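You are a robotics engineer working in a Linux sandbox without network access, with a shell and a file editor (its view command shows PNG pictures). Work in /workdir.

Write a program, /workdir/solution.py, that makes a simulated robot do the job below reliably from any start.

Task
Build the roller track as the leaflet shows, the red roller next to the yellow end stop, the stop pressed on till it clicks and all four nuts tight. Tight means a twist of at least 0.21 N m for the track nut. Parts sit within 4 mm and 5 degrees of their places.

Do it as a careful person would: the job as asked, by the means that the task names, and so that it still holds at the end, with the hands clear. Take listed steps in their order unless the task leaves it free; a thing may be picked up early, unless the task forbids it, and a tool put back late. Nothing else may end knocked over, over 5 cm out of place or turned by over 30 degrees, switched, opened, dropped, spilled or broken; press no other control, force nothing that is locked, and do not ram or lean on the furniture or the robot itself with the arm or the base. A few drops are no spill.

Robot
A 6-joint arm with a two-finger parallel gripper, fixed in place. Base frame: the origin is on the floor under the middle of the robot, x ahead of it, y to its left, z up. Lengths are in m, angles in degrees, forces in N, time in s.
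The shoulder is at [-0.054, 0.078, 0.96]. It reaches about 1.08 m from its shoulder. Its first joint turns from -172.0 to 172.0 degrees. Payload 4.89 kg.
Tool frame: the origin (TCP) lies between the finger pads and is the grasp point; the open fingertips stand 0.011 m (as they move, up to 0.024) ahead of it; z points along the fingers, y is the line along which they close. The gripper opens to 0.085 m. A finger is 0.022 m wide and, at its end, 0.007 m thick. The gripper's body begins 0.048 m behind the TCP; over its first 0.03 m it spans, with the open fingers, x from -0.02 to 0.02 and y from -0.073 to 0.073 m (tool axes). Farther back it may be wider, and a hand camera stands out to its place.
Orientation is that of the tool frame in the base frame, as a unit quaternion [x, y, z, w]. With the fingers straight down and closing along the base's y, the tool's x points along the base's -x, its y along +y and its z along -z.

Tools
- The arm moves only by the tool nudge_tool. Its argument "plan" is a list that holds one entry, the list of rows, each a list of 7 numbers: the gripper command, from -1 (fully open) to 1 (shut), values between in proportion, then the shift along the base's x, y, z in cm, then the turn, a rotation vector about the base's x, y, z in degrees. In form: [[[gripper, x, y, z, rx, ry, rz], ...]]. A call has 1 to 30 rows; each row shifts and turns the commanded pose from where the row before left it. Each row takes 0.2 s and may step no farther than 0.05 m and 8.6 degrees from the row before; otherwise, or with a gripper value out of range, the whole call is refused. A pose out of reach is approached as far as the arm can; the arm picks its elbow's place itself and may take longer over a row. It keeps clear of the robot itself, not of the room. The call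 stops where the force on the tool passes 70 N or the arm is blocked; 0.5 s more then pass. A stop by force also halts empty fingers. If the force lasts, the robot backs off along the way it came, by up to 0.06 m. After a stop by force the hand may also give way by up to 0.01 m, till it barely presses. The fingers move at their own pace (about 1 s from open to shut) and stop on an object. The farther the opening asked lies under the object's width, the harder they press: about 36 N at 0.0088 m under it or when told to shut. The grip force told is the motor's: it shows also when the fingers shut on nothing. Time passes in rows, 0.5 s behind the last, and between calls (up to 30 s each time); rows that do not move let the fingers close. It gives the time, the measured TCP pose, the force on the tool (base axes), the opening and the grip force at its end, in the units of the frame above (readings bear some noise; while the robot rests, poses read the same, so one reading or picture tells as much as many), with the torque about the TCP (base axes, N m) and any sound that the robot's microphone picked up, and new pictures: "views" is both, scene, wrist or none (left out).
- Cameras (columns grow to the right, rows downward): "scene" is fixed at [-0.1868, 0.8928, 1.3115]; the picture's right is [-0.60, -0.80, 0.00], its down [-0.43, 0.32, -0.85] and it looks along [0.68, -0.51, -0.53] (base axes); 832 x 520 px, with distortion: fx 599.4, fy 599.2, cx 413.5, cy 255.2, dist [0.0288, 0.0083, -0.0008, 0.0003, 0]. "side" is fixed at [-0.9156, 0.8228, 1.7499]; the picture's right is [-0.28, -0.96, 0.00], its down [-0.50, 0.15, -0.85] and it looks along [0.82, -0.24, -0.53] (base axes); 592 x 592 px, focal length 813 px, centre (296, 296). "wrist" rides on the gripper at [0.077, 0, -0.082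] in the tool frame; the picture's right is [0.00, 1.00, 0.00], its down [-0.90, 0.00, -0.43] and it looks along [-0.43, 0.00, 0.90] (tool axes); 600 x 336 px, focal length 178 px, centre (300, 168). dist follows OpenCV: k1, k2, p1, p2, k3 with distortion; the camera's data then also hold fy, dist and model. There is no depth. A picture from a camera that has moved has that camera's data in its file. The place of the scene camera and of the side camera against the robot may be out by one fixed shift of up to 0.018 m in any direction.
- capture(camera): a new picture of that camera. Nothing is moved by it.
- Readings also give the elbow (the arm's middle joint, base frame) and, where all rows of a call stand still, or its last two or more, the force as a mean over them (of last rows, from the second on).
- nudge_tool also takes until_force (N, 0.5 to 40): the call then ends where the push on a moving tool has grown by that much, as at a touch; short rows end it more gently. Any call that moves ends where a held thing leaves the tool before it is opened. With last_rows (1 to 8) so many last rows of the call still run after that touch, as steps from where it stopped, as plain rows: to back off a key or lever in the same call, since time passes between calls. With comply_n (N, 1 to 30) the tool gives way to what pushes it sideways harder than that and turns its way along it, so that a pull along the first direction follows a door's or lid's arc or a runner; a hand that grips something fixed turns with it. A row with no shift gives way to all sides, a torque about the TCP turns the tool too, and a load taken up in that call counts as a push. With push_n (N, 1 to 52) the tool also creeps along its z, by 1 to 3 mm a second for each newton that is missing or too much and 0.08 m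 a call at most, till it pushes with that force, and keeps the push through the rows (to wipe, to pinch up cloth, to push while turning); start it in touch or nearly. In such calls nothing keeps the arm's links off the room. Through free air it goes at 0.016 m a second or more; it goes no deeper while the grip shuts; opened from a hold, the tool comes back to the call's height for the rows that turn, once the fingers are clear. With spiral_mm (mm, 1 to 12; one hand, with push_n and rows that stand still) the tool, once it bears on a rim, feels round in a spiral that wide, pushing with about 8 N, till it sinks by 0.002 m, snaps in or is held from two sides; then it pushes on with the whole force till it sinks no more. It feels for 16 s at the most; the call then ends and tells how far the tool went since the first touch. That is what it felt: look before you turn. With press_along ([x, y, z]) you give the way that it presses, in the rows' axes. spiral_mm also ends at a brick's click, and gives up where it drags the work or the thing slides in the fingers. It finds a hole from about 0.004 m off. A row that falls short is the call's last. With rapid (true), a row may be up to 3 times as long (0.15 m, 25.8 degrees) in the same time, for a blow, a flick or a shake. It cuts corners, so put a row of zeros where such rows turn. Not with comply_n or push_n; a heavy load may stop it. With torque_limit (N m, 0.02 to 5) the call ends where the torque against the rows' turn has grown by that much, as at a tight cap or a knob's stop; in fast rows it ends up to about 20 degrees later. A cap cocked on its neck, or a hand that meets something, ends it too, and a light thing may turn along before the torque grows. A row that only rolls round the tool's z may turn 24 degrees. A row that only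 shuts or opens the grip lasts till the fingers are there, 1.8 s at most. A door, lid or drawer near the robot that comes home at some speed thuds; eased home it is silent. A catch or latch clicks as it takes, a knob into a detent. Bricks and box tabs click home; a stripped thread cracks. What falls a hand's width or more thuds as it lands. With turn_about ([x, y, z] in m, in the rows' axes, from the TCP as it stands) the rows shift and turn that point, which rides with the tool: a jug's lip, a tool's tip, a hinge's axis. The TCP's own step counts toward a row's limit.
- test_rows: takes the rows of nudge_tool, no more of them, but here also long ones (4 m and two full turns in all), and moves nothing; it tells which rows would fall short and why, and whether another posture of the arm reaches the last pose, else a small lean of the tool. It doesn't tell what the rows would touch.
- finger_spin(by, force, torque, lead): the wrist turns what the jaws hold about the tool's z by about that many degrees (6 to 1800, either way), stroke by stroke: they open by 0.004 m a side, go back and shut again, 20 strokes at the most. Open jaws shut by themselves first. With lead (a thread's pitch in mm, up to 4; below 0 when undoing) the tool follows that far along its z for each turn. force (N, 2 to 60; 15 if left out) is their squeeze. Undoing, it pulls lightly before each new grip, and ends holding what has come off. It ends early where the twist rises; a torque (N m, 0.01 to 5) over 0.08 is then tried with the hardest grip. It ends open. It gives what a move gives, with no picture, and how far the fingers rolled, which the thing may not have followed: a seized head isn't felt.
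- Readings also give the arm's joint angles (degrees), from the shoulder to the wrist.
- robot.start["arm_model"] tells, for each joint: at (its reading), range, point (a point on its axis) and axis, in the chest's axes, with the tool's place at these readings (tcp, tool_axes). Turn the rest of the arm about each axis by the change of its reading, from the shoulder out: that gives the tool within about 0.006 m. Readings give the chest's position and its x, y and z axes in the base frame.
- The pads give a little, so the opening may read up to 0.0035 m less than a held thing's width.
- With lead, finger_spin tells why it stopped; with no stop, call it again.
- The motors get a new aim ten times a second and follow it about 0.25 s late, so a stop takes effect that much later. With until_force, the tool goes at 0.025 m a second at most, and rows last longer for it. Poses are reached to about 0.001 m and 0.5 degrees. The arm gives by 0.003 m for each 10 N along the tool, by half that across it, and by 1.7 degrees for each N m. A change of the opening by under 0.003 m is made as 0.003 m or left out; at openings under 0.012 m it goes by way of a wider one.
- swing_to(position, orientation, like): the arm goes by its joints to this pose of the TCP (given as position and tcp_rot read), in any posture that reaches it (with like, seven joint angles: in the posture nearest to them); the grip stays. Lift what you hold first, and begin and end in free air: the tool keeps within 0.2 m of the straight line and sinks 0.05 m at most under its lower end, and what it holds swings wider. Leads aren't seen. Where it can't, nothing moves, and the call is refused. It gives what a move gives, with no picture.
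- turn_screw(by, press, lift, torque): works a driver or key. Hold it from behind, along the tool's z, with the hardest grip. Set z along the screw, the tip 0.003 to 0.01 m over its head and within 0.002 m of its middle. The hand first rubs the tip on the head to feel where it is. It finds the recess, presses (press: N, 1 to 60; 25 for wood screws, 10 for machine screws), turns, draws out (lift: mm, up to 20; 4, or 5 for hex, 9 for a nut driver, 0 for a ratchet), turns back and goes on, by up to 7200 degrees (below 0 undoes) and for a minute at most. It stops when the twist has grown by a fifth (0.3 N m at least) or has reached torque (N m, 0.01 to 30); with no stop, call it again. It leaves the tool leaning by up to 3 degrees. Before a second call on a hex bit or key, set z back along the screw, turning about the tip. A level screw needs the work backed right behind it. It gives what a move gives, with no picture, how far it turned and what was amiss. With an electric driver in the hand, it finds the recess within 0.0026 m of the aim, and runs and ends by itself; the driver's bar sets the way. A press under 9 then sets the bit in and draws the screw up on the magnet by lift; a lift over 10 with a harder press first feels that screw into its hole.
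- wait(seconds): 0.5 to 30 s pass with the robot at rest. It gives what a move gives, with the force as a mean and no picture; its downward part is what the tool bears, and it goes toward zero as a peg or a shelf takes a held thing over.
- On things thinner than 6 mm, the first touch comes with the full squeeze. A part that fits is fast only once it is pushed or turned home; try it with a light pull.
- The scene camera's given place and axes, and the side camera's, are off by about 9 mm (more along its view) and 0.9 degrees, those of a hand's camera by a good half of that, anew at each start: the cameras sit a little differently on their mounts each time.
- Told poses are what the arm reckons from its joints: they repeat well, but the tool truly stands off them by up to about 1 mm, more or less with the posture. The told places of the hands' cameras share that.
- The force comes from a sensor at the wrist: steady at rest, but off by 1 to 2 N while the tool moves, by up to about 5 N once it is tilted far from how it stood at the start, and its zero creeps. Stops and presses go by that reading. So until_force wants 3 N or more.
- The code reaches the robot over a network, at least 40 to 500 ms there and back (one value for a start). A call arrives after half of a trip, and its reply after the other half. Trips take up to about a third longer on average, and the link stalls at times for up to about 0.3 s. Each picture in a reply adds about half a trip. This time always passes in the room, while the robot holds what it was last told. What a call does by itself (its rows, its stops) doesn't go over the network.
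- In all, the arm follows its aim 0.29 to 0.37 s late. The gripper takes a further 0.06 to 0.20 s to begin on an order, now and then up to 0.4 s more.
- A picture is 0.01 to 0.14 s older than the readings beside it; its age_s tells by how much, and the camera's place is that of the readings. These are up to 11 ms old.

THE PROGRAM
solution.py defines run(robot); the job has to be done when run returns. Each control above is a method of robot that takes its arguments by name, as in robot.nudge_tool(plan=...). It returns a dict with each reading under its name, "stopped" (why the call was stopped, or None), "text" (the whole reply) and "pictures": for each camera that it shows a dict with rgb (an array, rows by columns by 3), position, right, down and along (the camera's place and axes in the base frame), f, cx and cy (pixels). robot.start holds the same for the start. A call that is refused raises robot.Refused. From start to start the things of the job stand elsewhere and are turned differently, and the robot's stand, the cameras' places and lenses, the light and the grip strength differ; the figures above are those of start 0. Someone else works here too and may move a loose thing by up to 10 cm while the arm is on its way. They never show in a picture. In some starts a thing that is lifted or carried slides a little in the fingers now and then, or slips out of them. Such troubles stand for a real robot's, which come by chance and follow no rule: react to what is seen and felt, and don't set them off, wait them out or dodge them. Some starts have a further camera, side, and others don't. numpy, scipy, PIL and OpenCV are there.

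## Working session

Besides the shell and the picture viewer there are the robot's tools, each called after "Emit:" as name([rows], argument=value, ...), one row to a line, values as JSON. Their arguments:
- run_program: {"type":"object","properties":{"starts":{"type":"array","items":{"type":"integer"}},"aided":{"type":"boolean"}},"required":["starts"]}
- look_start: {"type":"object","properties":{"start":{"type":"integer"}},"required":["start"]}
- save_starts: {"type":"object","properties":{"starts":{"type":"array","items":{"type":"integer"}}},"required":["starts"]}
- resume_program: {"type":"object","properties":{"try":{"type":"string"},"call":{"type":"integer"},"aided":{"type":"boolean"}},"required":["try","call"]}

Start 0 reads:
time: 0.0
position: [0.1986, 0.4418, 0.9942]
tcp_rot: [0.0, 1.0, 0.0, 0.0]
wrist_force: [0.0, 0.0, 0.0]
ft_torque: [0.0, 0.0, 0.0]
width: 0.0851
grasp_force: 0.0
joint angles: [55.8, -2.7, 0.0, 114.9, 112.2, 90.0, 55.8]
elbow: [0.0429, -0.012, 1.385]
chest position: [0.0003, -0.0001, 0.9599]
chest axes: [[1.0, 0.0, 0.0], [0.0, 1.0, 0.0], [0.0, 0.0, 1.0]]
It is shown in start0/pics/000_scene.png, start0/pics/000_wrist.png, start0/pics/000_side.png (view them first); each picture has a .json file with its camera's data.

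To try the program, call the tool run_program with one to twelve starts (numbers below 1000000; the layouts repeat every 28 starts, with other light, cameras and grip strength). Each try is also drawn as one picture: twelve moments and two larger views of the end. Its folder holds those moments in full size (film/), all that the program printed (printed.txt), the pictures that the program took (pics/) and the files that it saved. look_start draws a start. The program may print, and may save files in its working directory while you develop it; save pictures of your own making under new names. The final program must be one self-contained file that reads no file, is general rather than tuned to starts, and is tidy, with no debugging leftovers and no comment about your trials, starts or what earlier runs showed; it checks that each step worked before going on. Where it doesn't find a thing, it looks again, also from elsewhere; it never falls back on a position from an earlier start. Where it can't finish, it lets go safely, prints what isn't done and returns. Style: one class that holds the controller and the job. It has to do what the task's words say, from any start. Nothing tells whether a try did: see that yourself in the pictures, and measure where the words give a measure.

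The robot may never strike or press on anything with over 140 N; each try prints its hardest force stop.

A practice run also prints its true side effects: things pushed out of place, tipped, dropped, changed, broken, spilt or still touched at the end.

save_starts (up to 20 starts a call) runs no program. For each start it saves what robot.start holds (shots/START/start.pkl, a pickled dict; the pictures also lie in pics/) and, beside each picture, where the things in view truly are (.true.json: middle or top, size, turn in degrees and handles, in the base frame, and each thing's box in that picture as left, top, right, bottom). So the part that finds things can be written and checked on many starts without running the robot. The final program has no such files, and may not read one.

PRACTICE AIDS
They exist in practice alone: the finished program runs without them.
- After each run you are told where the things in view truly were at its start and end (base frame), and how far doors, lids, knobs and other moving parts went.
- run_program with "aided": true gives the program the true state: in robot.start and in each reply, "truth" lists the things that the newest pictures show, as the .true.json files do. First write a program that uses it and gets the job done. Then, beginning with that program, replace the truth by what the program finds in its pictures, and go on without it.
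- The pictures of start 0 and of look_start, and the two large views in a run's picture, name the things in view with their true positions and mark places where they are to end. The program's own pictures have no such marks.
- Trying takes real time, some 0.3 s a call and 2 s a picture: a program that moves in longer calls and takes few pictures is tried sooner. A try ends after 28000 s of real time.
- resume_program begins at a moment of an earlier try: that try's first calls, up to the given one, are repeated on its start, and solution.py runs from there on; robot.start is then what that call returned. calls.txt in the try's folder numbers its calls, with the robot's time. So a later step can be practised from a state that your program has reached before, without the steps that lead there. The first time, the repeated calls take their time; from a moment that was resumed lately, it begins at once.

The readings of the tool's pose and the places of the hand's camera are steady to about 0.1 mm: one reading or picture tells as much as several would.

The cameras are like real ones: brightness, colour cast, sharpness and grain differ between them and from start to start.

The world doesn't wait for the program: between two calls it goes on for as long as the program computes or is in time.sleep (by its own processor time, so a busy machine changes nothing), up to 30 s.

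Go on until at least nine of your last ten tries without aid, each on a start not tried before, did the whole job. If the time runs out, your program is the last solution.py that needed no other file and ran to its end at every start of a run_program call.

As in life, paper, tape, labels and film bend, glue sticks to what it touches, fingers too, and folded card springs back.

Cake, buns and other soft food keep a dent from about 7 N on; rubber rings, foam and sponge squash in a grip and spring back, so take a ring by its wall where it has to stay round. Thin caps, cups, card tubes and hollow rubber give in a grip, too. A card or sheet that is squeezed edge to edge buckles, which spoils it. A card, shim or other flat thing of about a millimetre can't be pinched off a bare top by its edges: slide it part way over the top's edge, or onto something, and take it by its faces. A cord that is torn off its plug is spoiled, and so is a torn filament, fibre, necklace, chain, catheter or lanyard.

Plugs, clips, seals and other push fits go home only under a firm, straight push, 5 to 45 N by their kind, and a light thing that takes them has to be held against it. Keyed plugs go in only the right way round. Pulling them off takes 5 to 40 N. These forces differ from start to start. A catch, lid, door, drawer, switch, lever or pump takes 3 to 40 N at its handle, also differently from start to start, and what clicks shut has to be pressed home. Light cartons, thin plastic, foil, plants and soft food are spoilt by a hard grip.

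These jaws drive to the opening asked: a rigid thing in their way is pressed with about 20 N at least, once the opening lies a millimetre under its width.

```bash
cd /workdir; ls -laR . | head -50; cat start0/pics/*.json; nproc; free -g; python3 -V; pip list 2>/dev/null
```

```text
.:
total 16
drwxr-xr-x  4 agent agent 4096 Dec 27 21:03 .
drwxr-xr-x 22 root  root  4096 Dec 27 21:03 ..
drwxr-xr-x  2 agent agent 4096 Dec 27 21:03 pics
drwxr-xr-x  3 agent agent 4096 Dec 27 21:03 start0

./pics:
total 8
drwxr-xr-x 2 agent agent 4096 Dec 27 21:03 .
drwxr-xr-x 4 agent agent 4096 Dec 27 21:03 ..

./start0:
total 12
drwxr-xr-x 3 agent agent 4096 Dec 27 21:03 .
drwxr-xr-x 4 agent agent 4096 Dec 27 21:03 ..
drwxr-xr-x 2 agent agent 4096 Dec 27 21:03 pics

./start0/pics:
total 1380
drwxr-xr-x 2 agent agent   4096 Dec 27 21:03 .
drwxr-xr-x 3 agent agent   4096 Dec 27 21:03 ..
-rw-r--r-- 1 agent agent    275 Jan  1  1970 000_scene.json
-rw-r--r-- 1 agent agent 583802 Jan  1  1970 000_scene.png
-rw-r--r-- 1 agent agent    199 Jan  1  1970 000_side.json
-rw-r--r-- 1 agent agent 541090 Jan  1  1970 000_side.png
-rw-r--r-- 1 agent agent    196 Jan  1  1970 000_wrist.json
-rw-r--r-- 1 agent agent 259050 Jan  1  1970 000_wrist.png
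{"position": [-0.1868, 0.8928, 1.3115], "right": [-0.6001, -0.7999, 0.0], "down": [-0.4265, 0.32, -0.846], "along": [0.6767, -0.5077, -0.5332], "f": 599.4, "cx": 413.5, "cy": 255.2, "fy": 599.2, "dist": [0.0288, 0.0083, -0.0008, 0.0003, 0], "model": "radial", "age_s": 0.035}{"position": [-0.9156, 0.8228, 1.7499], "right": [-0.2778, -0.9606, 0.0], "down": [-0.5044, 0.1459, -0.8511], "along": [0.8176, -0.2364, -0.525], "f": 813.3, "cx": 296.0, "cy": 296.0, "age_s": 0.043}{"position": [0.1212, 0.4417, 1.0756], "right": [-0.0003, 1.0, 0.0012], "down": [0.9032, -0.0002, 0.4292], "along": [0.4292, 0.0011, -0.9032], "f": 177.5, "cx": 300.0, "cy": 168.0, "age_s": 0.045}2
               total        used        free      shared  buff/cache   available
Mem:               3           0           3           0           0           3
Swap:              0           0           0
Python 3.13.15
```

View /workdir/start0/pics/000_scene.png

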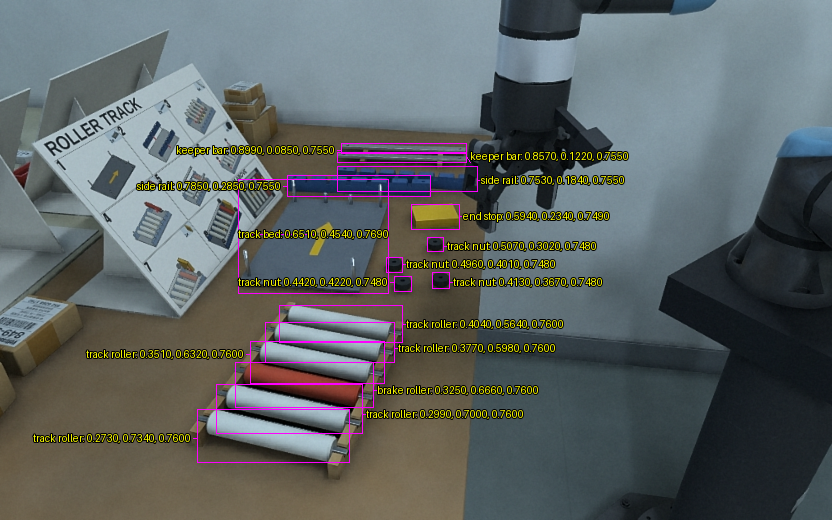

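View /workdir/start0/pics/000_wrist.png

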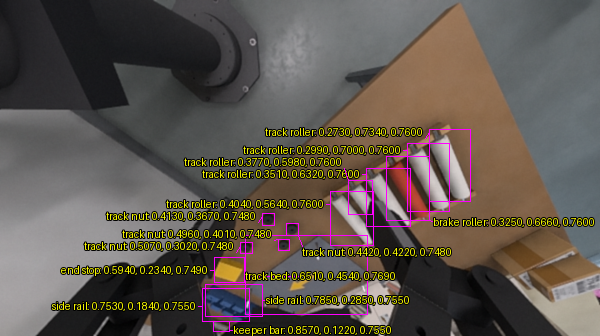

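View /workdir/start0/pics/000_side.png

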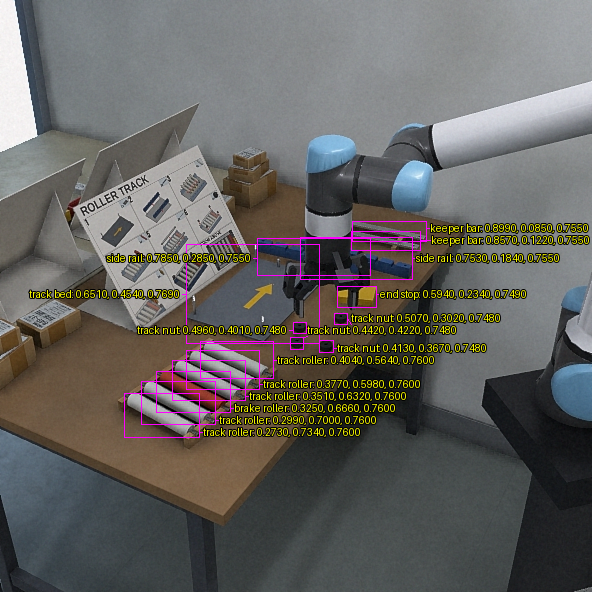

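Emit:
save_starts(starts=[0,1,2,3,4,5,6,7,8,9,10,11,12,13,14,15,16,17,18,19])

```text
shots/0: start.pkl, pics/000_scene.true.json, pics/000_wrist.true.json, pics/000_side.true.json
shots/1: start.pkl, pics/000_scene.true.json, pics/000_wrist.true.json, pics/000_side.true.json
shots/2: start.pkl, pics/000_scene.true.json, pics/000_wrist.true.json, pics/000_side.true.json
shots/3: start.pkl, pics/000_scene.true.json, pics/000_wrist.true.json, pics/000_side.true.json
shots/4: start.pkl, pics/000_scene.true.json, pics/000_wrist.true.json, pics/000_side.true.json
shots/5: start.pkl, pics/000_scene.true.json, pics/000_wrist.true.json, pics/000_side.true.json
shots/6: start.pkl, pics/000_scene.true.json, pics/000_wrist.true.json, pics/000_side.true.json
shots/7: start.pkl, pics/000_scene.true.json, pics/000_wrist.true.json, pics/000_side.true.json
shots/8: start.pkl, pics/000_scene.true.json, pics/000_wrist.true.json, pics/000_side.true.json
shots/9: start.pkl, pics/000_scene.true.json, pics/000_wrist.true.json, pics/000_side.true.json
shots/10: start.pkl, pics/000_scene.true.json, pics/000_wrist.true.json, pics/000_side.true.json
shots/11: start.pkl, pics/000_scene.true.json, pics/000_wrist.true.json, pics/000_side.true.json
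shots/12: start.pkl, pics/000_scene.true.json, pics/000_wrist.true.json, pics/000_side.true.json
shots/13: start.pkl, pics/000_scene.true.json, pics/000_wrist.true.json, pics/000_side.true.json
shots/14: start.pkl, pics/000_scene.true.json, pics/000_wrist.true.json, pics/000_side.true.json
shots/15: start.pkl, pics/000_scene.true.json, pics/000_wrist.true.json, pics/000_side.true.json
shots/16: start.pkl, pics/000_scene.true.json, pics/000_wrist.true.json, pics/000_side.true.json
shots/17: start.pkl, pics/000_scene.true.json, pics/000_wrist.true.json, pics/000_side.true.json
shots/18: start.pkl, pics/000_scene.true.json, pics/000_wrist.true.json, pics/000_side.true.json
shots/19: start.pkl, pics/000_scene.true.json, pics/000_wrist.true.json, pics/000_side.true.json
```

```bash
cd /workdir; ls -R shots | head -40; python3 -c "
import numpy, scipy, cv2, PIL
print(numpy.__version__, scipy.__version__, cv2.__version__, PIL.__version__)"; python3 -c "import matplotlib" ; python3 -c "import torch"; which gcc
```

```text
shots:
0
1
10
11
12
13
14
15
16
17
18
19
2
3
4
5
6
7
8
9

shots/0:
pics
start.pkl

shots/0/pics:
000_scene.json
000_scene.png
000_scene.true.json
000_side.json
000_side.png
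000_side.true.json
000_wrist.json
000_wrist.png
000_wrist.true.json

shots/1:
pics
start.pkl
2.3.5 1.16.1 4.12.0 12.3.0Traceback (most recent call last):
  File "<string>", line 1, in <module>
    import matplotlib
ModuleNotFoundError: No module named 'matplotlib'
Traceback (most recent call last):
  File "<string>", line 1, in <module>
    import torch
ModuleNotFoundError: No module named 'torch'
which: no gcc in (/usr/local/sbin:/usr/local/bin:/usr/sbin:/usr/bin:/sbin:/bin)
```

```bash
cd /workdir; cat shots/0/pics/000_scene.true.json; echo; python3 -c "
import pickle
s=pickle.load(open('shots/0/start.pkl','rb'))
for k,v in s.items():
    if k=='pictures':
        for c,p in v.items():
            print(c,{a:(b if a!='rgb' else b.shape) for a,b in p.items()})
    else: print(k,repr(v))
"
```

```text
{"time_s": 0.0, "things": [{"name": "track bed", "centre": [0.651, 0.454, 0.769], "size": [0.31, 0.2, 0.058], "yaw": -44.0, "tilt": 0, "foot_top_z": [0.74, 0.798], "box": [238, 179, 388, 293]}, {"name": "side rail", "centre": [0.785, 0.285, 0.755], "size": [0.3, 0.02, 0.03], "yaw": 49.0, "tilt": 0, "foot_top_z": [0.74, 0.77], "box": [287, 175, 430, 196]}, {"name": "keeper bar", "centre": [0.857, 0.122, 0.755], "size": [0.3, 0.02, 0.006], "yaw": 49.0, "tilt": 0, "foot_top_z": [0.752, 0.758], "box": [337, 152, 466, 162]}, {"name": "side rail", "centre": [0.753, 0.184, 0.755], "size": [0.3, 0.02, 0.03], "yaw": 45.0, "tilt": 0, "foot_top_z": [0.74, 0.77], "box": [337, 166, 477, 191]}, {"name": "keeper bar", "centre": [0.899, 0.085, 0.755], "size": [0.3, 0.02, 0.006], "yaw": 49.0, "tilt": 0, "foot_top_z": [0.752, 0.758], "box": [341, 143, 466, 153]}, {"name": "track roller", "centre": [0.351, 0.632, 0.76], "size": [0.028, 0.028, 0.188], "yaw": -53.0, "tilt": 90, "foot_top_z":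 [0.746, 0.774], "box": [250, 341, 384, 383]}, {"name": "track roller", "centre": [0.377, 0.598, 0.76], "size": [0.028, 0.028, 0.188], "yaw": -53.0, "tilt": 90, "foot_top_z": [0.746, 0.774], "box": [265, 322, 394, 362]}, {"name": "track roller", "centre": [0.404, 0.564, 0.76], "size": [0.028, 0.028, 0.188], "yaw": -53.0, "tilt": 90, "foot_top_z": [0.746, 0.774], "box": [279, 305, 402, 342]}, {"name": "track roller", "centre": [0.273, 0.734, 0.76], "size": [0.028, 0.028, 0.188], "yaw": -53.0, "tilt": 90, "foot_top_z": [0.746, 0.774], "box": [197, 409, 349, 462]}, {"name": "track roller", "centre": [0.299, 0.7, 0.76], "size": [0.028, 0.028, 0.188], "yaw": -53.0, "tilt": 90, "foot_top_z": [0.746, 0.774], "box": [216, 384, 362, 433]}, {"name": "brake roller", "centre": [0.325, 0.666, 0.76], "size": [0.028, 0.028, 0.188], "yaw": -53.0, "tilt": 90, "foot_top_z": [0.746, 0.774], "box": [235, 362, 373, 407]}, {"name": "track nut", "centre": [0.442, 0.422, 0.748], "size": [0.028, 0.028, 0.016], "yaw": -175.0, "tilt": 0, "foot_top_z": [0.74, 0.756], "box": [394, 276, 411, 291]}, {"name": "track nut", "centre": [0.413, 0.367, 0.748], "size": [0.028, 0.028, 0.016], "yaw": 21.0, "tilt": 0, "foot_top_z": [0.74, 0.756], "box": [432, 272, 449, 288]}, {"name": "track nut", "centre": [0.507, 0.302, 0.748], "size": [0.028, 0.028, 0.016], "yaw": -45.0, "tilt": 0, "foot_top_z": [0.74, 0.756], "box": [427, 237, 443, 251]}, {"name": "track nut", "centre": [0.496, 0.401, 0.748], "size": [0.028, 0.028, 0.016], "yaw": -24.0, "tilt": 0, "foot_top_z": [0.74, 0.756], "box": [386, 257, 402, 272]}, {"name": "end stop", "centre": [0.594, 0.234, 0.749], "size": [0.018, 0.084, 0.062], "yaw": 152.0, "tilt": 90, "foot_top_z": [0.74, 0.758], "box": [411, 204, 459, 229]}]}
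stopped None
text 'time: 0.0\nposition: [0.1986, 0.4418, 0.9942]\ntcp_rot: [0.0, 1.0, 0.0, 0.0]\nwrist_force: [0.0, 0.0, 0.0]\nft_torque: [0.0, 0.0, 0.0]\nwidth: 0.0851\ngrasp_force: 0.0\njoint angles: [55.8, -2.7, 0.0, 114.9, 112.2, 90.0, 55.8]\nelbow: [0.0429, -0.012, 1.385]\nchest position: [0.0003, -0.0001, 0.9599]\nchest axes: [[1.0, 0.0, 0.0], [0.0, 1.0, 0.0], [0.0, 0.0, 1.0]]'
time 0.0
position [0.1986, 0.4418, 0.9942]
tcp_rot [0.0, 1.0, 0.0, 0.0]
wrist_force [0.0, 0.0, 0.0]
ft_torque [0.0, 0.0, 0.0]
width 0.0851
grasp_force 0.0
joint angles [55.8, -2.7, 0.0, 114.9, 112.2, 90.0, 55.8]
elbow [0.0429, -0.012, 1.385]
chest position [0.0003, -0.0001, 0.9599]
chest axes [[1.0, 0.0, 0.0], [0.0, 1.0, 0.0], [0.0, 0.0, 1.0]]
scene {'position': array([-0.1868,  0.8928,  1.3115]), 'right': array([-0.6001, -0.7999,  0.    ]), 'down': array([-0.4265,  0.32  , -0.846 ]), 'along': array([ 0.6767, -0.5077, -0.5332]), 'f': 599.4, 'cx': 413.5, 'cy': 255.2, 'fy': 599.2, 'dist': array([ 0.0288,  0.0083, -0.0008,  0.0003,  0.    ]), 'model': 'radial', 'age_s': 0.035, 'rgb': (520, 832, 3)}
wrist {'position': array([0.1212, 0.4417, 1.0756]), 'right': array([-3.0e-04,  1.0e+00,  1.2e-03]), 'down': array([ 9.032e-01, -2.000e-04,  4.292e-01]), 'along': array([ 0.4292,  0.0011, -0.9032]), 'f': 177.5, 'cx': 300.0, 'cy': 168.0, 'age_s': 0.045, 'rgb': (336, 600, 3)}
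side {'position': array([-0.9156,  0.8228,  1.7499]), 'right': array([-0.2778, -0.9606,  0.    ]), 'down': array([-0.5044,  0.1459, -0.8511]), 'along': array([ 0.8176, -0.2364, -0.525 ]), 'f': 813.3, 'cx': 296.0, 'cy': 296.0, 'age_s': 0.043, 'rgb': (592, 592, 3)}
arm_model {'at': [55.76, -2.67, 0.0, 114.9, 112.22, 89.99, 55.76], 'range': [[-170.0, 170.0], [-95.0, 112.0], [0.0, 0.0], [2.0, 164.0], [-66.0, 273.0], [-170.0, 170.0], [-175.0, 175.0]], 'point': [[0.06, 0.0, 0.0], [-0.0541, 0.0777, 0.0], [-0.0541, 0.0777, 0.0], [0.0431, -0.0124, 0.4245], [0.2473, 0.2876, 0.2762], [0.1423, 0.359, 0.2762], [0.1985, 0.4417, 0.1762]], 'axis': [[0.0, 0.0, 1.0], [-0.8267, 0.5627, 0.0], [0.0, 0.0, 0.0], [-0.8267, 0.5627, 0.0], [0.8267, -0.5627, 0.0], [-0.5627, -0.8267, 0.0003], [-0.0003, -0.0001, -1.0]], 'slides': [False, False, False, False, False, False, False], 'tcp': [0.1985, 0.4417, 0.0341], 'tool_axes': [[-1.0, 0.0001, 0.0003], [0.0001, 1.0, -0.0001], [-0.0003, -0.0001, -1.0]]}
```

Emit:
save_starts(starts=[20,21,22,23,24,25,26,27])

```text
shots/20: start.pkl, pics/000_scene.true.json, pics/000_wrist.true.json, pics/000_side.true.json
shots/21: start.pkl, pics/000_scene.true.json, pics/000_wrist.true.json, pics/000_side.true.json
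shots/22: start.pkl, pics/000_scene.true.json, pics/000_wrist.true.json, pics/000_side.true.json
shots/23: start.pkl, pics/000_scene.true.json, pics/000_wrist.true.json, pics/000_side.true.json
shots/24: start.pkl, pics/000_scene.true.json, pics/000_wrist.true.json, pics/000_side.true.json
shots/25: start.pkl, pics/000_scene.true.json, pics/000_wrist.true.json, pics/000_side.true.json
shots/26: start.pkl, pics/000_scene.true.json, pics/000_wrist.true.json, pics/000_side.true.json
shots/27: start.pkl, pics/000_scene.true.json, pics/000_wrist.true.json, pics/000_side.true.json
```

```bash
cd /workdir; mkdir -p dev v; cat > dev/mont.py <<'E'
import pickle,sys,numpy as np,cv2
def load(i): return pickle.load(open(f'/workdir/shots/{i}/start.pkl','rb'))
if __name__=='__main__':
  for b in range(0,28,6):
    ims=[]
    for i in range(b,min(28,b+6)):
        s=load(i); im=s['pictures']['scene']['rgb'] if 'pictures' in s else s['scene']['rgb']
        im=cv2.resize(im,(832,520)) if im.shape[:2]!=(520,832) else im.copy()
        cv2.putText(im,str(i),(10,30),0,1,(255,255,0),2)
        ims.append(im)
    while len(ims)<6: ims.append(np.zeros_like(ims[0]))
    m=np.vstack([np.hstack(ims[k:k+2]) for k in (0,2,4)])
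    cv2.imwrite(f'/workdir/v/m{b}.png',m[:,:,::-1])
E
python3 dev/mont.py; python3 - <<'E'
import pickle,json,numpy as np
for i in range(28):
    s=pickle.load(open(f'/workdir/shots/{i}/start.pkl','rb'))
    P=s['pictures']
    print(i,list(P),s['position'],s['tcp_rot'],s['joint angles'],s['chest position'],s['arm_model']['point'][1])
    for c,p in P.items(): print('    ',c,p['rgb'].shape,p['f'],p['cx'],p['cy'],p['position'],p['along'],p.get('dist'),p.get('model'))
E
```

```text
0 ['scene', 'wrist', 'side'] [0.1986, 0.4418, 0.9942] [0.0, 1.0, 0.0, 0.0] [55.8, -2.7, 0.0, 114.9, 112.2, 90.0, 55.8] [0.0003, -0.0001, 0.9599] [-0.0541, 0.0777, 0.0]
     scene (520, 832, 3) 599.4 413.5 255.2 [-0.1868  0.8928  1.3115] [ 0.6767 -0.5077 -0.5332] [ 0.0288  0.0083 -0.0008  0.0003  0.    ] radial
     wrist (336, 600, 3) 177.5 300.0 168.0 [0.1212 0.4417 1.0756] [ 0.4292  0.0011 -0.9032] None None
     side (592, 592, 3) 813.3 296.0 296.0 [-0.9156  0.8228  1.7499] [ 0.8176 -0.2364 -0.525 ] None None
1 ['scene', 'wrist', 'side'] [0.4086, 0.3941, 1.0606] [0.0, 1.0, 0.0, 0.0] [33.8, 3.4, 0.0, 98.6, 102.0, 90.0, 33.8] [0.0, 0.0, 0.96] [-0.0167, 0.1147, 0.0]
     scene (520, 832, 3) 699.6 413.5 255.2 [-0.3986  0.7333  1.0661] [ 0.9397 -0.2686 -0.2118] [ 0.0288  0.0083 -0.0008  0.0003  0.    ] radial
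     wrist (336, 600, 3) 177.5 300.0 168.0 [0.3311 0.3938 1.1422] [ 4.306e-01  1.000e-04 -9.025e-01] None None
     side (592, 592, 3) 813.3 296.0 296.0 [-0.44    0.7414  1.8023] [ 0.7006 -0.1965 -0.686 ] None None
2 ['scene', 'wrist', 'side'] [0.5557, 0.0741, 1.0093] [0.0, 1.0, 0.0, 0.0] [-7.0, 1.9, 0.0, 108.0, 109.9, 90.0, -7.0] [-0.0001, 0.0001, 0.96] [0.0768, 0.137, 0.0]
     scene (520, 832, 3) 699.6 413.5 255.2 [-0.3116  0.9615  1.1729] [ 0.809  -0.4696 -0.3537] [ 0.0288  0.0083 -0.0008  0.0003  0.    ] radial
     wrist (336, 600, 3) 177.5 300.0 168.0 [0.4787 0.0738 1.0909] [ 4.302e-01  3.000e-04 -9.027e-01] None None
     side (592, 592, 3) 813.3 296.0 296.0 [-0.6289  0.632   1.6224] [ 0.8214 -0.1109 -0.5595] None None
3 ['scene', 'wrist', 'side'] [0.1572, 0.5848, 1.0087] [0.001, 1.0, 0.0, 0.0] [67.5, 14.3, 0.0, 93.7, 108.0, 90.0, 67.6] [0.0, 0.0001, 0.9602] [-0.0675, 0.0528, 0.0]
     scene (520, 832, 3) 699.6 413.5 255.2 [-0.4339  1.0204  1.393 ] [ 0.7601 -0.483  -0.4347] [ 0.0288  0.0083 -0.0008  0.0003  0.    ] radial
     wrist (336, 600, 3) 177.5 300.0 168.0 [0.0801 0.5854 1.0903] [ 0.4294 -0.0025 -0.9031] None None
     side (592, 592, 3) 493.7 296.0 296.0 [ 0.4639 -0.4672  1.4286] [ 0.1628  0.801  -0.5761] None None
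4 ['scene', 'wrist', 'side'] [0.5606, 0.0044, 1.082] [0.0, 1.0, 0.0, 0.0] [-15.0, -0.7, 0.0, 99.6, 99.0, 90.0, -15.0] [-0.0, 0.0001, 0.9601] [0.0957, 0.1333, 0.0]
     scene (520, 832, 3) 651.3 413.5 255.2 [0.2391 0.6975 1.1421] [ 0.5745 -0.7401 -0.3495] [ 0.0288  0.0083 -0.0008  0.0003  0.    ] radial
     wrist (336, 600, 3) 177.5 300.0 168.0 [0.4836 0.0049 1.1636] [ 4.314e-01 -6.000e-04 -9.022e-01] None None
     side (592, 592, 3) 813.3 296.0 296.0 [-0.0493  1.087   1.8767] [ 0.4562 -0.634  -0.6245] None None
5 ['scene', 'wrist', 'side'] [0.6316, 0.0394, 1.0549] [0.0, 1.0, 0.001, 0.001] [-9.7, 9.9, 0.0, 92.2, 102.2, 89.9, -9.7] [-0.0, 0.0002, 0.9601] [0.0832, 0.136, 0.0]
     scene (520, 832, 3) 699.6 413.5 255.2 [-0.6119  0.6872  1.1246] [ 0.9586 -0.2027 -0.1998] [ 0.0288  0.0083 -0.0008  0.0003  0.    ] radial
     wrist (336, 600, 3) 177.5 300.0 168.0 [0.5548 0.0391 1.1364] [ 4.325e-01 -3.000e-04 -9.017e-01] None None
     side (592, 592, 3) 610.2 296.0 296.0 [-0.0153  0.6437  1.5615] [ 0.5976 -0.2378 -0.7658] None None
6 ['scene', 'wrist', 'side'] [0.5236, 0.2006, 1.016] [0.0, 1.0, 0.0, 0.0] [8.0, 2.1, 0.0, 106.7, 108.9, 90.0, 8.0] [0.0, -0.0, 0.9599] [0.0407, 0.1366, 0.0]
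     scene (520, 832, 3) 683.8 413.5 255.2 [-0.2444  0.9551  1.1153] [ 0.8068 -0.5012 -0.313 ] [ 0.0288  0.0083 -0.0008  0.0003  0.    ] radial
     wrist (336, 600, 3) 177.5 300.0 168.0 [0.4465 0.2004 1.0975] [ 4.297e-01  3.000e-04 -9.030e-01] None None
     side (592, 592, 3) 614.0 296.0 296.0 [-0.098   0.4134  1.629 ] [ 0.623   0.0999 -0.7758] None None
7 ['scene', 'wrist', 'side'] [0.4222, 0.3727, 0.9846] [-0.001, 1.0, 0.0, 0.0] [30.9, 5.8, 0.0, 107.7, 113.5, 90.0, 30.8] [-0.0, -0.0, 0.9601] [-0.0108, 0.1184, 0.0]
     scene (520, 832, 3) 699.6 413.5 255.2 [-0.673   0.5928  1.2251] [ 0.9518 -0.1243 -0.2802] [ 0.0288  0.0083 -0.0008  0.0003  0.    ] radial
     wrist (336, 600, 3) 177.5 300.0 168.0 [0.3459 0.3726 1.066 ] [ 4.304e-01 -1.000e-04 -9.026e-01] None None
     side (592, 592, 3) 604.8 296.0 296.0 [-0.0761  0.8005  1.4956] [ 0.6241 -0.364  -0.6914] None None
8 ['scene', 'wrist', 'side'] [0.3531, 0.4281, 0.9989] [-0.002, 1.0, 0.0, 0.0] [40.6, 4.9, 0.0, 106.5, 111.3, 90.0, 40.5] [-0.0, 0.0001, 0.96] [-0.0299, 0.1047, 0.0]
     scene (520, 832, 3) 699.6 413.5 255.2 [-0.4398  0.224   1.1797] [ 0.9058  0.2849 -0.3136] [ 0.0288  0.0083 -0.0008  0.0003  0.    ] radial
     wrist (336, 600, 3) 177.5 300.0 168.0 [0.2763 0.4278 1.0804] [ 4.306e-01  7.000e-04 -9.025e-01] None None
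     side (592, 592, 3) 600.1 296.0 296.0 [0.1113 0.9543 1.639 ] [ 0.3135 -0.491  -0.8128] None None
9 ['scene', 'wrist', 'side'] [0.3969, 0.1716, 1.0261] [0.001, 1.0, 0.001, 0.0] [6.2, -17.3, 0.0, 121.7, 104.4, 89.9, 6.3] [-0.0, 0.0001, 0.96] [0.0451, 0.1372, 0.0]
     scene (520, 832, 3) 699.6 413.5 255.2 [-0.279   0.5708  1.116 ] [ 0.9421 -0.1601 -0.2947] [ 0.0288  0.0083 -0.0008  0.0003  0.    ] radial
     wrist (336, 600, 3) 177.5 300.0 168.0 [0.32   0.1714 1.1078] [ 4.309e-01  6.000e-04 -9.024e-01] None None
     side (592, 592, 3) 813.3 296.0 296.0 [-0.6816  0.9165  1.8586] [ 0.7451 -0.2964 -0.5975] None None
10 ['scene', 'wrist', 'side'] [0.1149, 0.6241, 1.0643] [0.0, 1.0, 0.0, 0.0] [72.6, 17.0, 0.0, 81.8, 98.8, 90.0, 72.6] [-0.0, 0.0001, 0.9599] [-0.0717, 0.0413, 0.0]
     scene (520, 832, 3) 646.9 413.5 255.2 [-0.1916  0.9636  1.1715] [ 0.7168 -0.5839 -0.3812] [ 0.0288  0.0083 -0.0008  0.0003  0.    ] radial
     wrist (336, 600, 3) 177.5 300.0 168.0 [0.038  0.6238 1.1457] [ 0.4312  0.0012 -0.9023] None None
     side (592, 592, 3) 488.1 296.0 296.0 [ 0.5341 -0.2684  1.7112] [ 0.0593  0.5767 -0.8148] None None
11 ['scene', 'wrist', 'side'] [0.5024, 0.2491, 0.9857] [0.0, 1.0, 0.0, 0.0] [14.1, 4.0, 0.0, 109.4, 113.5, 90.0, 14.1] [0.0001, -0.0001, 0.9601] [0.0265, 0.1339, 0.0]
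     scene (520, 832, 3) 699.6 413.5 255.2 [0.2907 1.1013 1.1175] [ 0.4095 -0.8925 -0.1892] [ 0.0288  0.0083 -0.0008  0.0003  0.    ] radial
     wrist (336, 600, 3) 177.5 300.0 168.0 [0.4255 0.2495 1.067 ] [ 0.4313  0.0019 -0.9023] None None
     side (592, 592, 3) 813.3 296.0 296.0 [0.3288 1.3282 1.7567] [ 0.3217 -0.789  -0.5234] None None
12 ['scene', 'wrist', 'side'] [0.3735, 0.4535, 1.0438] [-0.001, 1.0, 0.0, 0.0] [41.2, 7.4, 0.0, 96.7, 104.1, 90.0, 41.2] [0.0001, -0.0003, 0.9599] [-0.031, 0.1038, 0.0]
     scene (520, 832, 3) 699.6 413.5 255.2 [-0.315   0.8083  1.1212] [ 0.9348 -0.2171 -0.281 ] [ 0.0288  0.0083 -0.0008  0.0003  0.    ] radial
     wrist (336, 600, 3) 177.5 300.0 168.0 [0.2963 0.4537 1.1254] [ 0.4295  0.0012 -0.9031] None None
     side (592, 592, 3) 562.4 296.0 296.0 [ 0.5451 -0.1562  1.6302] [ 0.1006  0.6486 -0.7544] None None
13 ['scene', 'wrist', 'side'] [0.0201, 0.5803, 1.0328] [0.001, 1.0, -0.001, 0.0] [80.6, 11.9, 0.0, 93.1, 104.9, 90.0, 80.7] [0.0, -0.0, 0.9601] [-0.0762, 0.0225, 0.0]
     scene (520, 832, 3) 645.3 413.5 255.2 [-0.2561  0.9624  1.2666] [ 0.785  -0.403  -0.4705] [ 0.0288  0.0083 -0.0008  0.0003  0.    ] radial
     wrist (336, 600, 3) 177.5 300.0 168.0 [-0.056   0.5804  1.1136] [ 0.4301 -0.0012 -0.9028] None None
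     side (592, 592, 3) 813.3 296.0 296.0 [-0.252   0.6784  1.9679] [ 0.572  -0.0773 -0.8166] None None
14 ['scene', 'wrist', 'side'] [0.4741, 0.3393, 1.0386] [0.0, 1.0, 0.0, 0.0] [24.8, 5.4, 0.0, 99.7, 105.1, 90.0, 24.8] [-0.0001, 0.0001, 0.9601] [0.0021, 0.1253, 0.0]
     scene (520, 832, 3) 699.6 413.5 255.2 [-0.3052  0.6918  1.0709] [ 0.961  -0.1727 -0.216 ] [ 0.0288  0.0083 -0.0008  0.0003  0.    ] radial
     wrist (336, 600, 3) 177.5 300.0 168.0 [0.3969 0.3396 1.1201] [ 0.4287  0.     -0.9035] None None
     side (592, 592, 3) 813.3 296.0 296.0 [-0.445   0.7162  1.6524] [ 0.7827 -0.1607 -0.6014] None None
15 ['scene', 'wrist', 'side'] [0.5308, 0.2819, 1.0614] [0.0, 1.0, 0.0, 0.002] [16.8, 6.4, 0.0, 95.2, 101.8, 90.0, 16.8] [0.0001, -0.0, 0.9601] [0.0201, 0.1321, 0.0]
     scene (520, 832, 3) 699.6 413.5 255.2 [-0.6401  0.982   1.1369] [ 0.8912 -0.3992 -0.2154] [ 0.0288  0.0083 -0.0008  0.0003  0.    ] radial
     wrist (336, 600, 3) 177.5 300.0 168.0 [0.4536 0.2822 1.1429] [ 0.4323  0.0012 -0.9017] None None
     side (592, 592, 3) 599.3 296.0 296.0 [-0.142   0.6511  1.5942] [ 0.6262 -0.1753 -0.7597] None None
16 ['scene', 'wrist', 'side'] [0.1345, 0.4251, 1.037] [-0.001, 1.0, 0.001, 0.001] [62.0, -9.4, 0.0, 114.2, 105.0, 90.1, 61.9] [0.0002, 0.0001, 0.9601] [-0.0619, 0.0647, 0.0]
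     scene (520, 832, 3) 699.6 413.5 255.2 [-0.3957  0.6085  1.1434] [ 0.9534 -0.1158 -0.2786] [ 0.0288  0.0083 -0.0008  0.0003  0.    ] radial
     wrist (336, 600, 3) 177.5 300.0 168.0 [0.0572 0.4249 1.1185] [ 0.4333  0.0034 -0.9013] None None
     side (592, 592, 3) 655.6 296.0 296.0 [-0.0734  0.6638  1.6438] [ 0.5827 -0.1819 -0.7921] None None
17 ['scene', 'wrist', 'side'] [0.4916, -0.1407, 0.9825] [0.0, 1.0, 0.0, 0.0] [-35.2, -3.2, 0.0, 117.3, 114.1, 90.0, -35.2] [0.0, 0.0001, 0.96] [0.1395, 0.1128, 0.0]
     scene (520, 832, 3) 699.6 413.5 255.2 [0.6403 0.9001 1.0632] [ 0.1469 -0.957  -0.2503] [ 0.0288  0.0083 -0.0008  0.0003  0.    ] radial
     wrist (336, 600, 3) 177.5 300.0 168.0 [ 0.4147 -0.1407  1.0637] [ 0.4314 -0.0022 -0.9022] None None
     side (592, 592, 3) 686.0 296.0 296.0 [0.235  0.5003 1.5137] [ 0.5221 -0.4963 -0.6936] None None
18 ['scene', 'wrist', 'side'] [0.5383, 0.1837, 0.9815] [0.0, 1.0, 0.0, 0.0] [5.9, 4.9, 0.0, 109.2, 114.1, 90.0, 5.9] [0.0001, -0.0001, 0.96] [0.0459, 0.1373, 0.0]
     scene (520, 832, 3) 678.5 413.5 255.2 [0.4306 0.7919 1.272 ] [ 0.3721 -0.8074 -0.4578] [ 0.0288  0.0083 -0.0008  0.0003  0.    ] radial
     wrist (336, 600, 3) 177.5 300.0 168.0 [0.4638 0.1835 1.0573] [ 0.4307  0.001  -0.9025] None None
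     side (592, 592, 3) 531.1 296.0 296.0 [ 1.1913 -0.5348  1.6602] [-0.3329  0.4073 -0.8504] None None
19 ['scene', 'wrist', 'side'] [0.4372, 0.4197, 0.9785] [0.0, 1.0, 0.0, 0.0] [34.3, 12.0, 0.0, 101.3, 113.2, 90.0, 34.3] [0.0001, 0.0, 0.9601] [-0.0178, 0.114, 0.0]
     scene (520, 832, 3) 699.6 413.5 255.2 [-0.3093  0.3844  1.1732] [ 0.9488  0.0123 -0.3158] [ 0.0288  0.0083 -0.0008  0.0003  0.    ] radial
     wrist (336, 600, 3) 177.5 300.0 168.0 [0.3605 0.42   1.0601] [ 0.4286  0.0013 -0.9035] None None
     side (592, 592, 3) 813.3 296.0 296.0 [-0.4     0.6902  1.6722] [ 0.7624 -0.2214 -0.6081] None None
20 ['scene', 'wrist', 'side'] [0.5604, 0.0038, 1.0654] [0.0, 1.0, 0.0, 0.0] [-15.1, -0.3, 0.0, 101.7, 101.5, 90.0, -15.1] [0.0, 0.0, 0.9599] [0.0959, 0.1333, 0.0]
     scene (520, 832, 3) 699.6 413.5 255.2 [0.3861 0.6603 1.257 ] [ 0.4445 -0.7902 -0.422 ] [ 0.0288  0.0083 -0.0008  0.0003  0.    ] radial
     wrist (336, 600, 3) 177.5 300.0 168.0 [0.4836 0.0037 1.1467] [ 0.43    0.0017 -0.9028] None None
     side (592, 592, 3) 813.3 296.0 296.0 [0.5141 0.5888 1.9755] [ 0.2188 -0.5151 -0.8287] None None
21 ['scene', 'wrist', 'side'] [0.4405, -0.2012, 1.0721] [0.0, 1.0, -0.001, -0.001] [-45.9, -10.5, 0.0, 109.9, 99.4, 90.2, -45.9] [0.0001, -0.0001, 0.9599] [0.1591, 0.0961, 0.0]
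     scene (520, 832, 3) 697.8 413.5 255.2 [0.4421 0.7101 1.2542] [ 0.4053 -0.8012 -0.4403] [ 0.0288  0.0083 -0.0008  0.0003  0.    ] radial
     wrist (336, 600, 3) 177.5 300.0 168.0 [ 0.3636 -0.2007  1.1537] [ 0.427  -0.0015 -0.9043] None None
     side (592, 592, 3) 767.4 296.0 296.0 [0.0923 0.5958 1.7723] [ 0.5379 -0.5105 -0.6709] None None
22 ['scene', 'wrist', 'side'] [0.5587, 0.0683, 1.0758] [0.0, 1.0, 0.0, 0.0] [-7.6, -0.1, 0.0, 100.0, 99.8, 90.0, -7.6] [-0.0, -0.0001, 0.9601] [0.0784, 0.1368, 0.0]
     scene (520, 832, 3) 699.6 413.5 255.2 [-0.7788  0.7065  1.2608] [ 0.945  -0.1352 -0.298 ] [ 0.0288  0.0083 -0.0008  0.0003  0.    ] radial
     wrist (336, 600, 3) 177.5 300.0 168.0 [0.4815 0.0681 1.1575] [ 4.299e-01 -5.000e-04 -9.029e-01] None None
     side (592, 592, 3) 542.8 296.0 296.0 [-0.2722  0.5149  1.5373] [ 0.7348 -0.0226 -0.6779] None None
23 ['scene', 'wrist', 'side'] [0.5537, 0.0845, 0.9942] [0.0, 1.0, 0.0, 0.0] [-5.8, 2.7, 0.0, 109.5, 112.2, 90.0, -5.8] [-0.0001, 0.0, 0.96] [0.0739, 0.1373, 0.0]
     scene (520, 832, 3) 699.6 413.5 255.2 [-0.6613  0.8911  1.3283] [ 0.8994 -0.2472 -0.3605] [ 0.0288  0.0083 -0.0008  0.0003  0.    ] radial
     wrist (336, 600, 3) 177.5 300.0 168.0 [0.477  0.085  1.0757] [ 0.4301 -0.0017 -0.9029] None None
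     side (592, 592, 3) 593.5 296.0 296.0 [-0.0274  0.7952  1.6575] [ 0.5195 -0.2405 -0.82  ] None None
24 ['scene', 'wrist', 'side'] [0.5563, 0.0725, 0.9964] [0.0, 1.0, 0.002, -0.001] [-7.3, 2.7, 0.0, 109.2, 111.8, 89.8, -7.2] [0.0003, 0.0, 0.9601] [0.0774, 0.1369, 0.0]
     scene (520, 832, 3) 644.0 413.5 255.2 [-0.3857  0.7668  1.2413] [ 0.8571 -0.2666 -0.4408] [ 0.0288  0.0083 -0.0008  0.0003  0.    ] radial
     wrist (336, 600, 3) 177.5 300.0 168.0 [0.4799 0.0724 1.0779] [ 0.4289  0.0024 -0.9033] None None
     side (592, 592, 3) 813.3 296.0 296.0 [-0.986   0.6939  1.7923] [ 0.8263 -0.1278 -0.5485] None None
25 ['scene', 'wrist', 'side'] [0.5472, 0.1851, 1.0473] [0.0, 1.0, 0.0, 0.0] [5.9, 3.1, 0.0, 100.9, 104.1, 90.0, 5.9] [-0.0, -0.0001, 0.9601] [0.0458, 0.1373, 0.0]
     scene (520, 832, 3) 699.6 413.5 255.2 [0.1173 1.0625 1.2134] [ 0.5381 -0.8014 -0.2612] [ 0.0288  0.0083 -0.0008  0.0003  0.    ] radial
     wrist (336, 600, 3) 177.5 300.0 168.0 [0.4703 0.1847 1.1288] [ 4.292e-01 -9.000e-04 -9.032e-01] None None
     side (592, 592, 3) 561.9 296.0 296.0 [ 0.3388 -0.4554  1.7277] [ 0.463   0.3279 -0.8235] None None
26 ['scene', 'wrist', 'side'] [0.0813, -0.4572, 1.0345] [0.0, 1.0, -0.001, 0.0] [-104.4, -5.4, 0.0, 111.2, 105.9, 90.0, -104.3] [0.0, -0.0, 0.96] [0.1937, -0.0342, 0.0]
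     scene (520, 832, 3) 632.1 413.5 255.2 [1.0125 0.3404 1.2184] [-0.4862 -0.7561 -0.4382] [ 0.0288  0.0083 -0.0008  0.0003  0.    ] radial
     wrist (336, 600, 3) 177.5 300.0 168.0 [ 0.0042 -0.4574  1.1162] [ 0.4302 -0.0011 -0.9027] None None
     side (592, 592, 3) 721.9 296.0 296.0 [0.6457 0.6105 1.6996] [-0.0912 -0.7671 -0.6351] None None
27 ['scene', 'wrist', 'side'] [0.6231, -0.0455, 1.0254] [0.0, 1.0, 0.0, 0.0] [-18.3, 9.9, 0.0, 96.6, 106.5, 90.0, -18.4] [0.0001, -0.0001, 0.96] [0.1034, 0.131, 0.0]
     scene (520, 832, 3) 544.4 413.5 255.2 [0.4361 0.7292 1.297 ] [ 0.3529 -0.7757 -0.5232] [ 0.0288  0.0083 -0.0008  0.0003  0.    ] radial
     wrist (336, 600, 3) 177.5 300.0 168.0 [ 0.5463 -0.0453  1.1069] [ 4.302e-01  7.000e-04 -9.027e-01] None None
     side (592, 592, 3) 512.3 296.0 296.0 [ 1.4167 -0.4923  1.5926] [-0.6024  0.2578 -0.7554] None None
```

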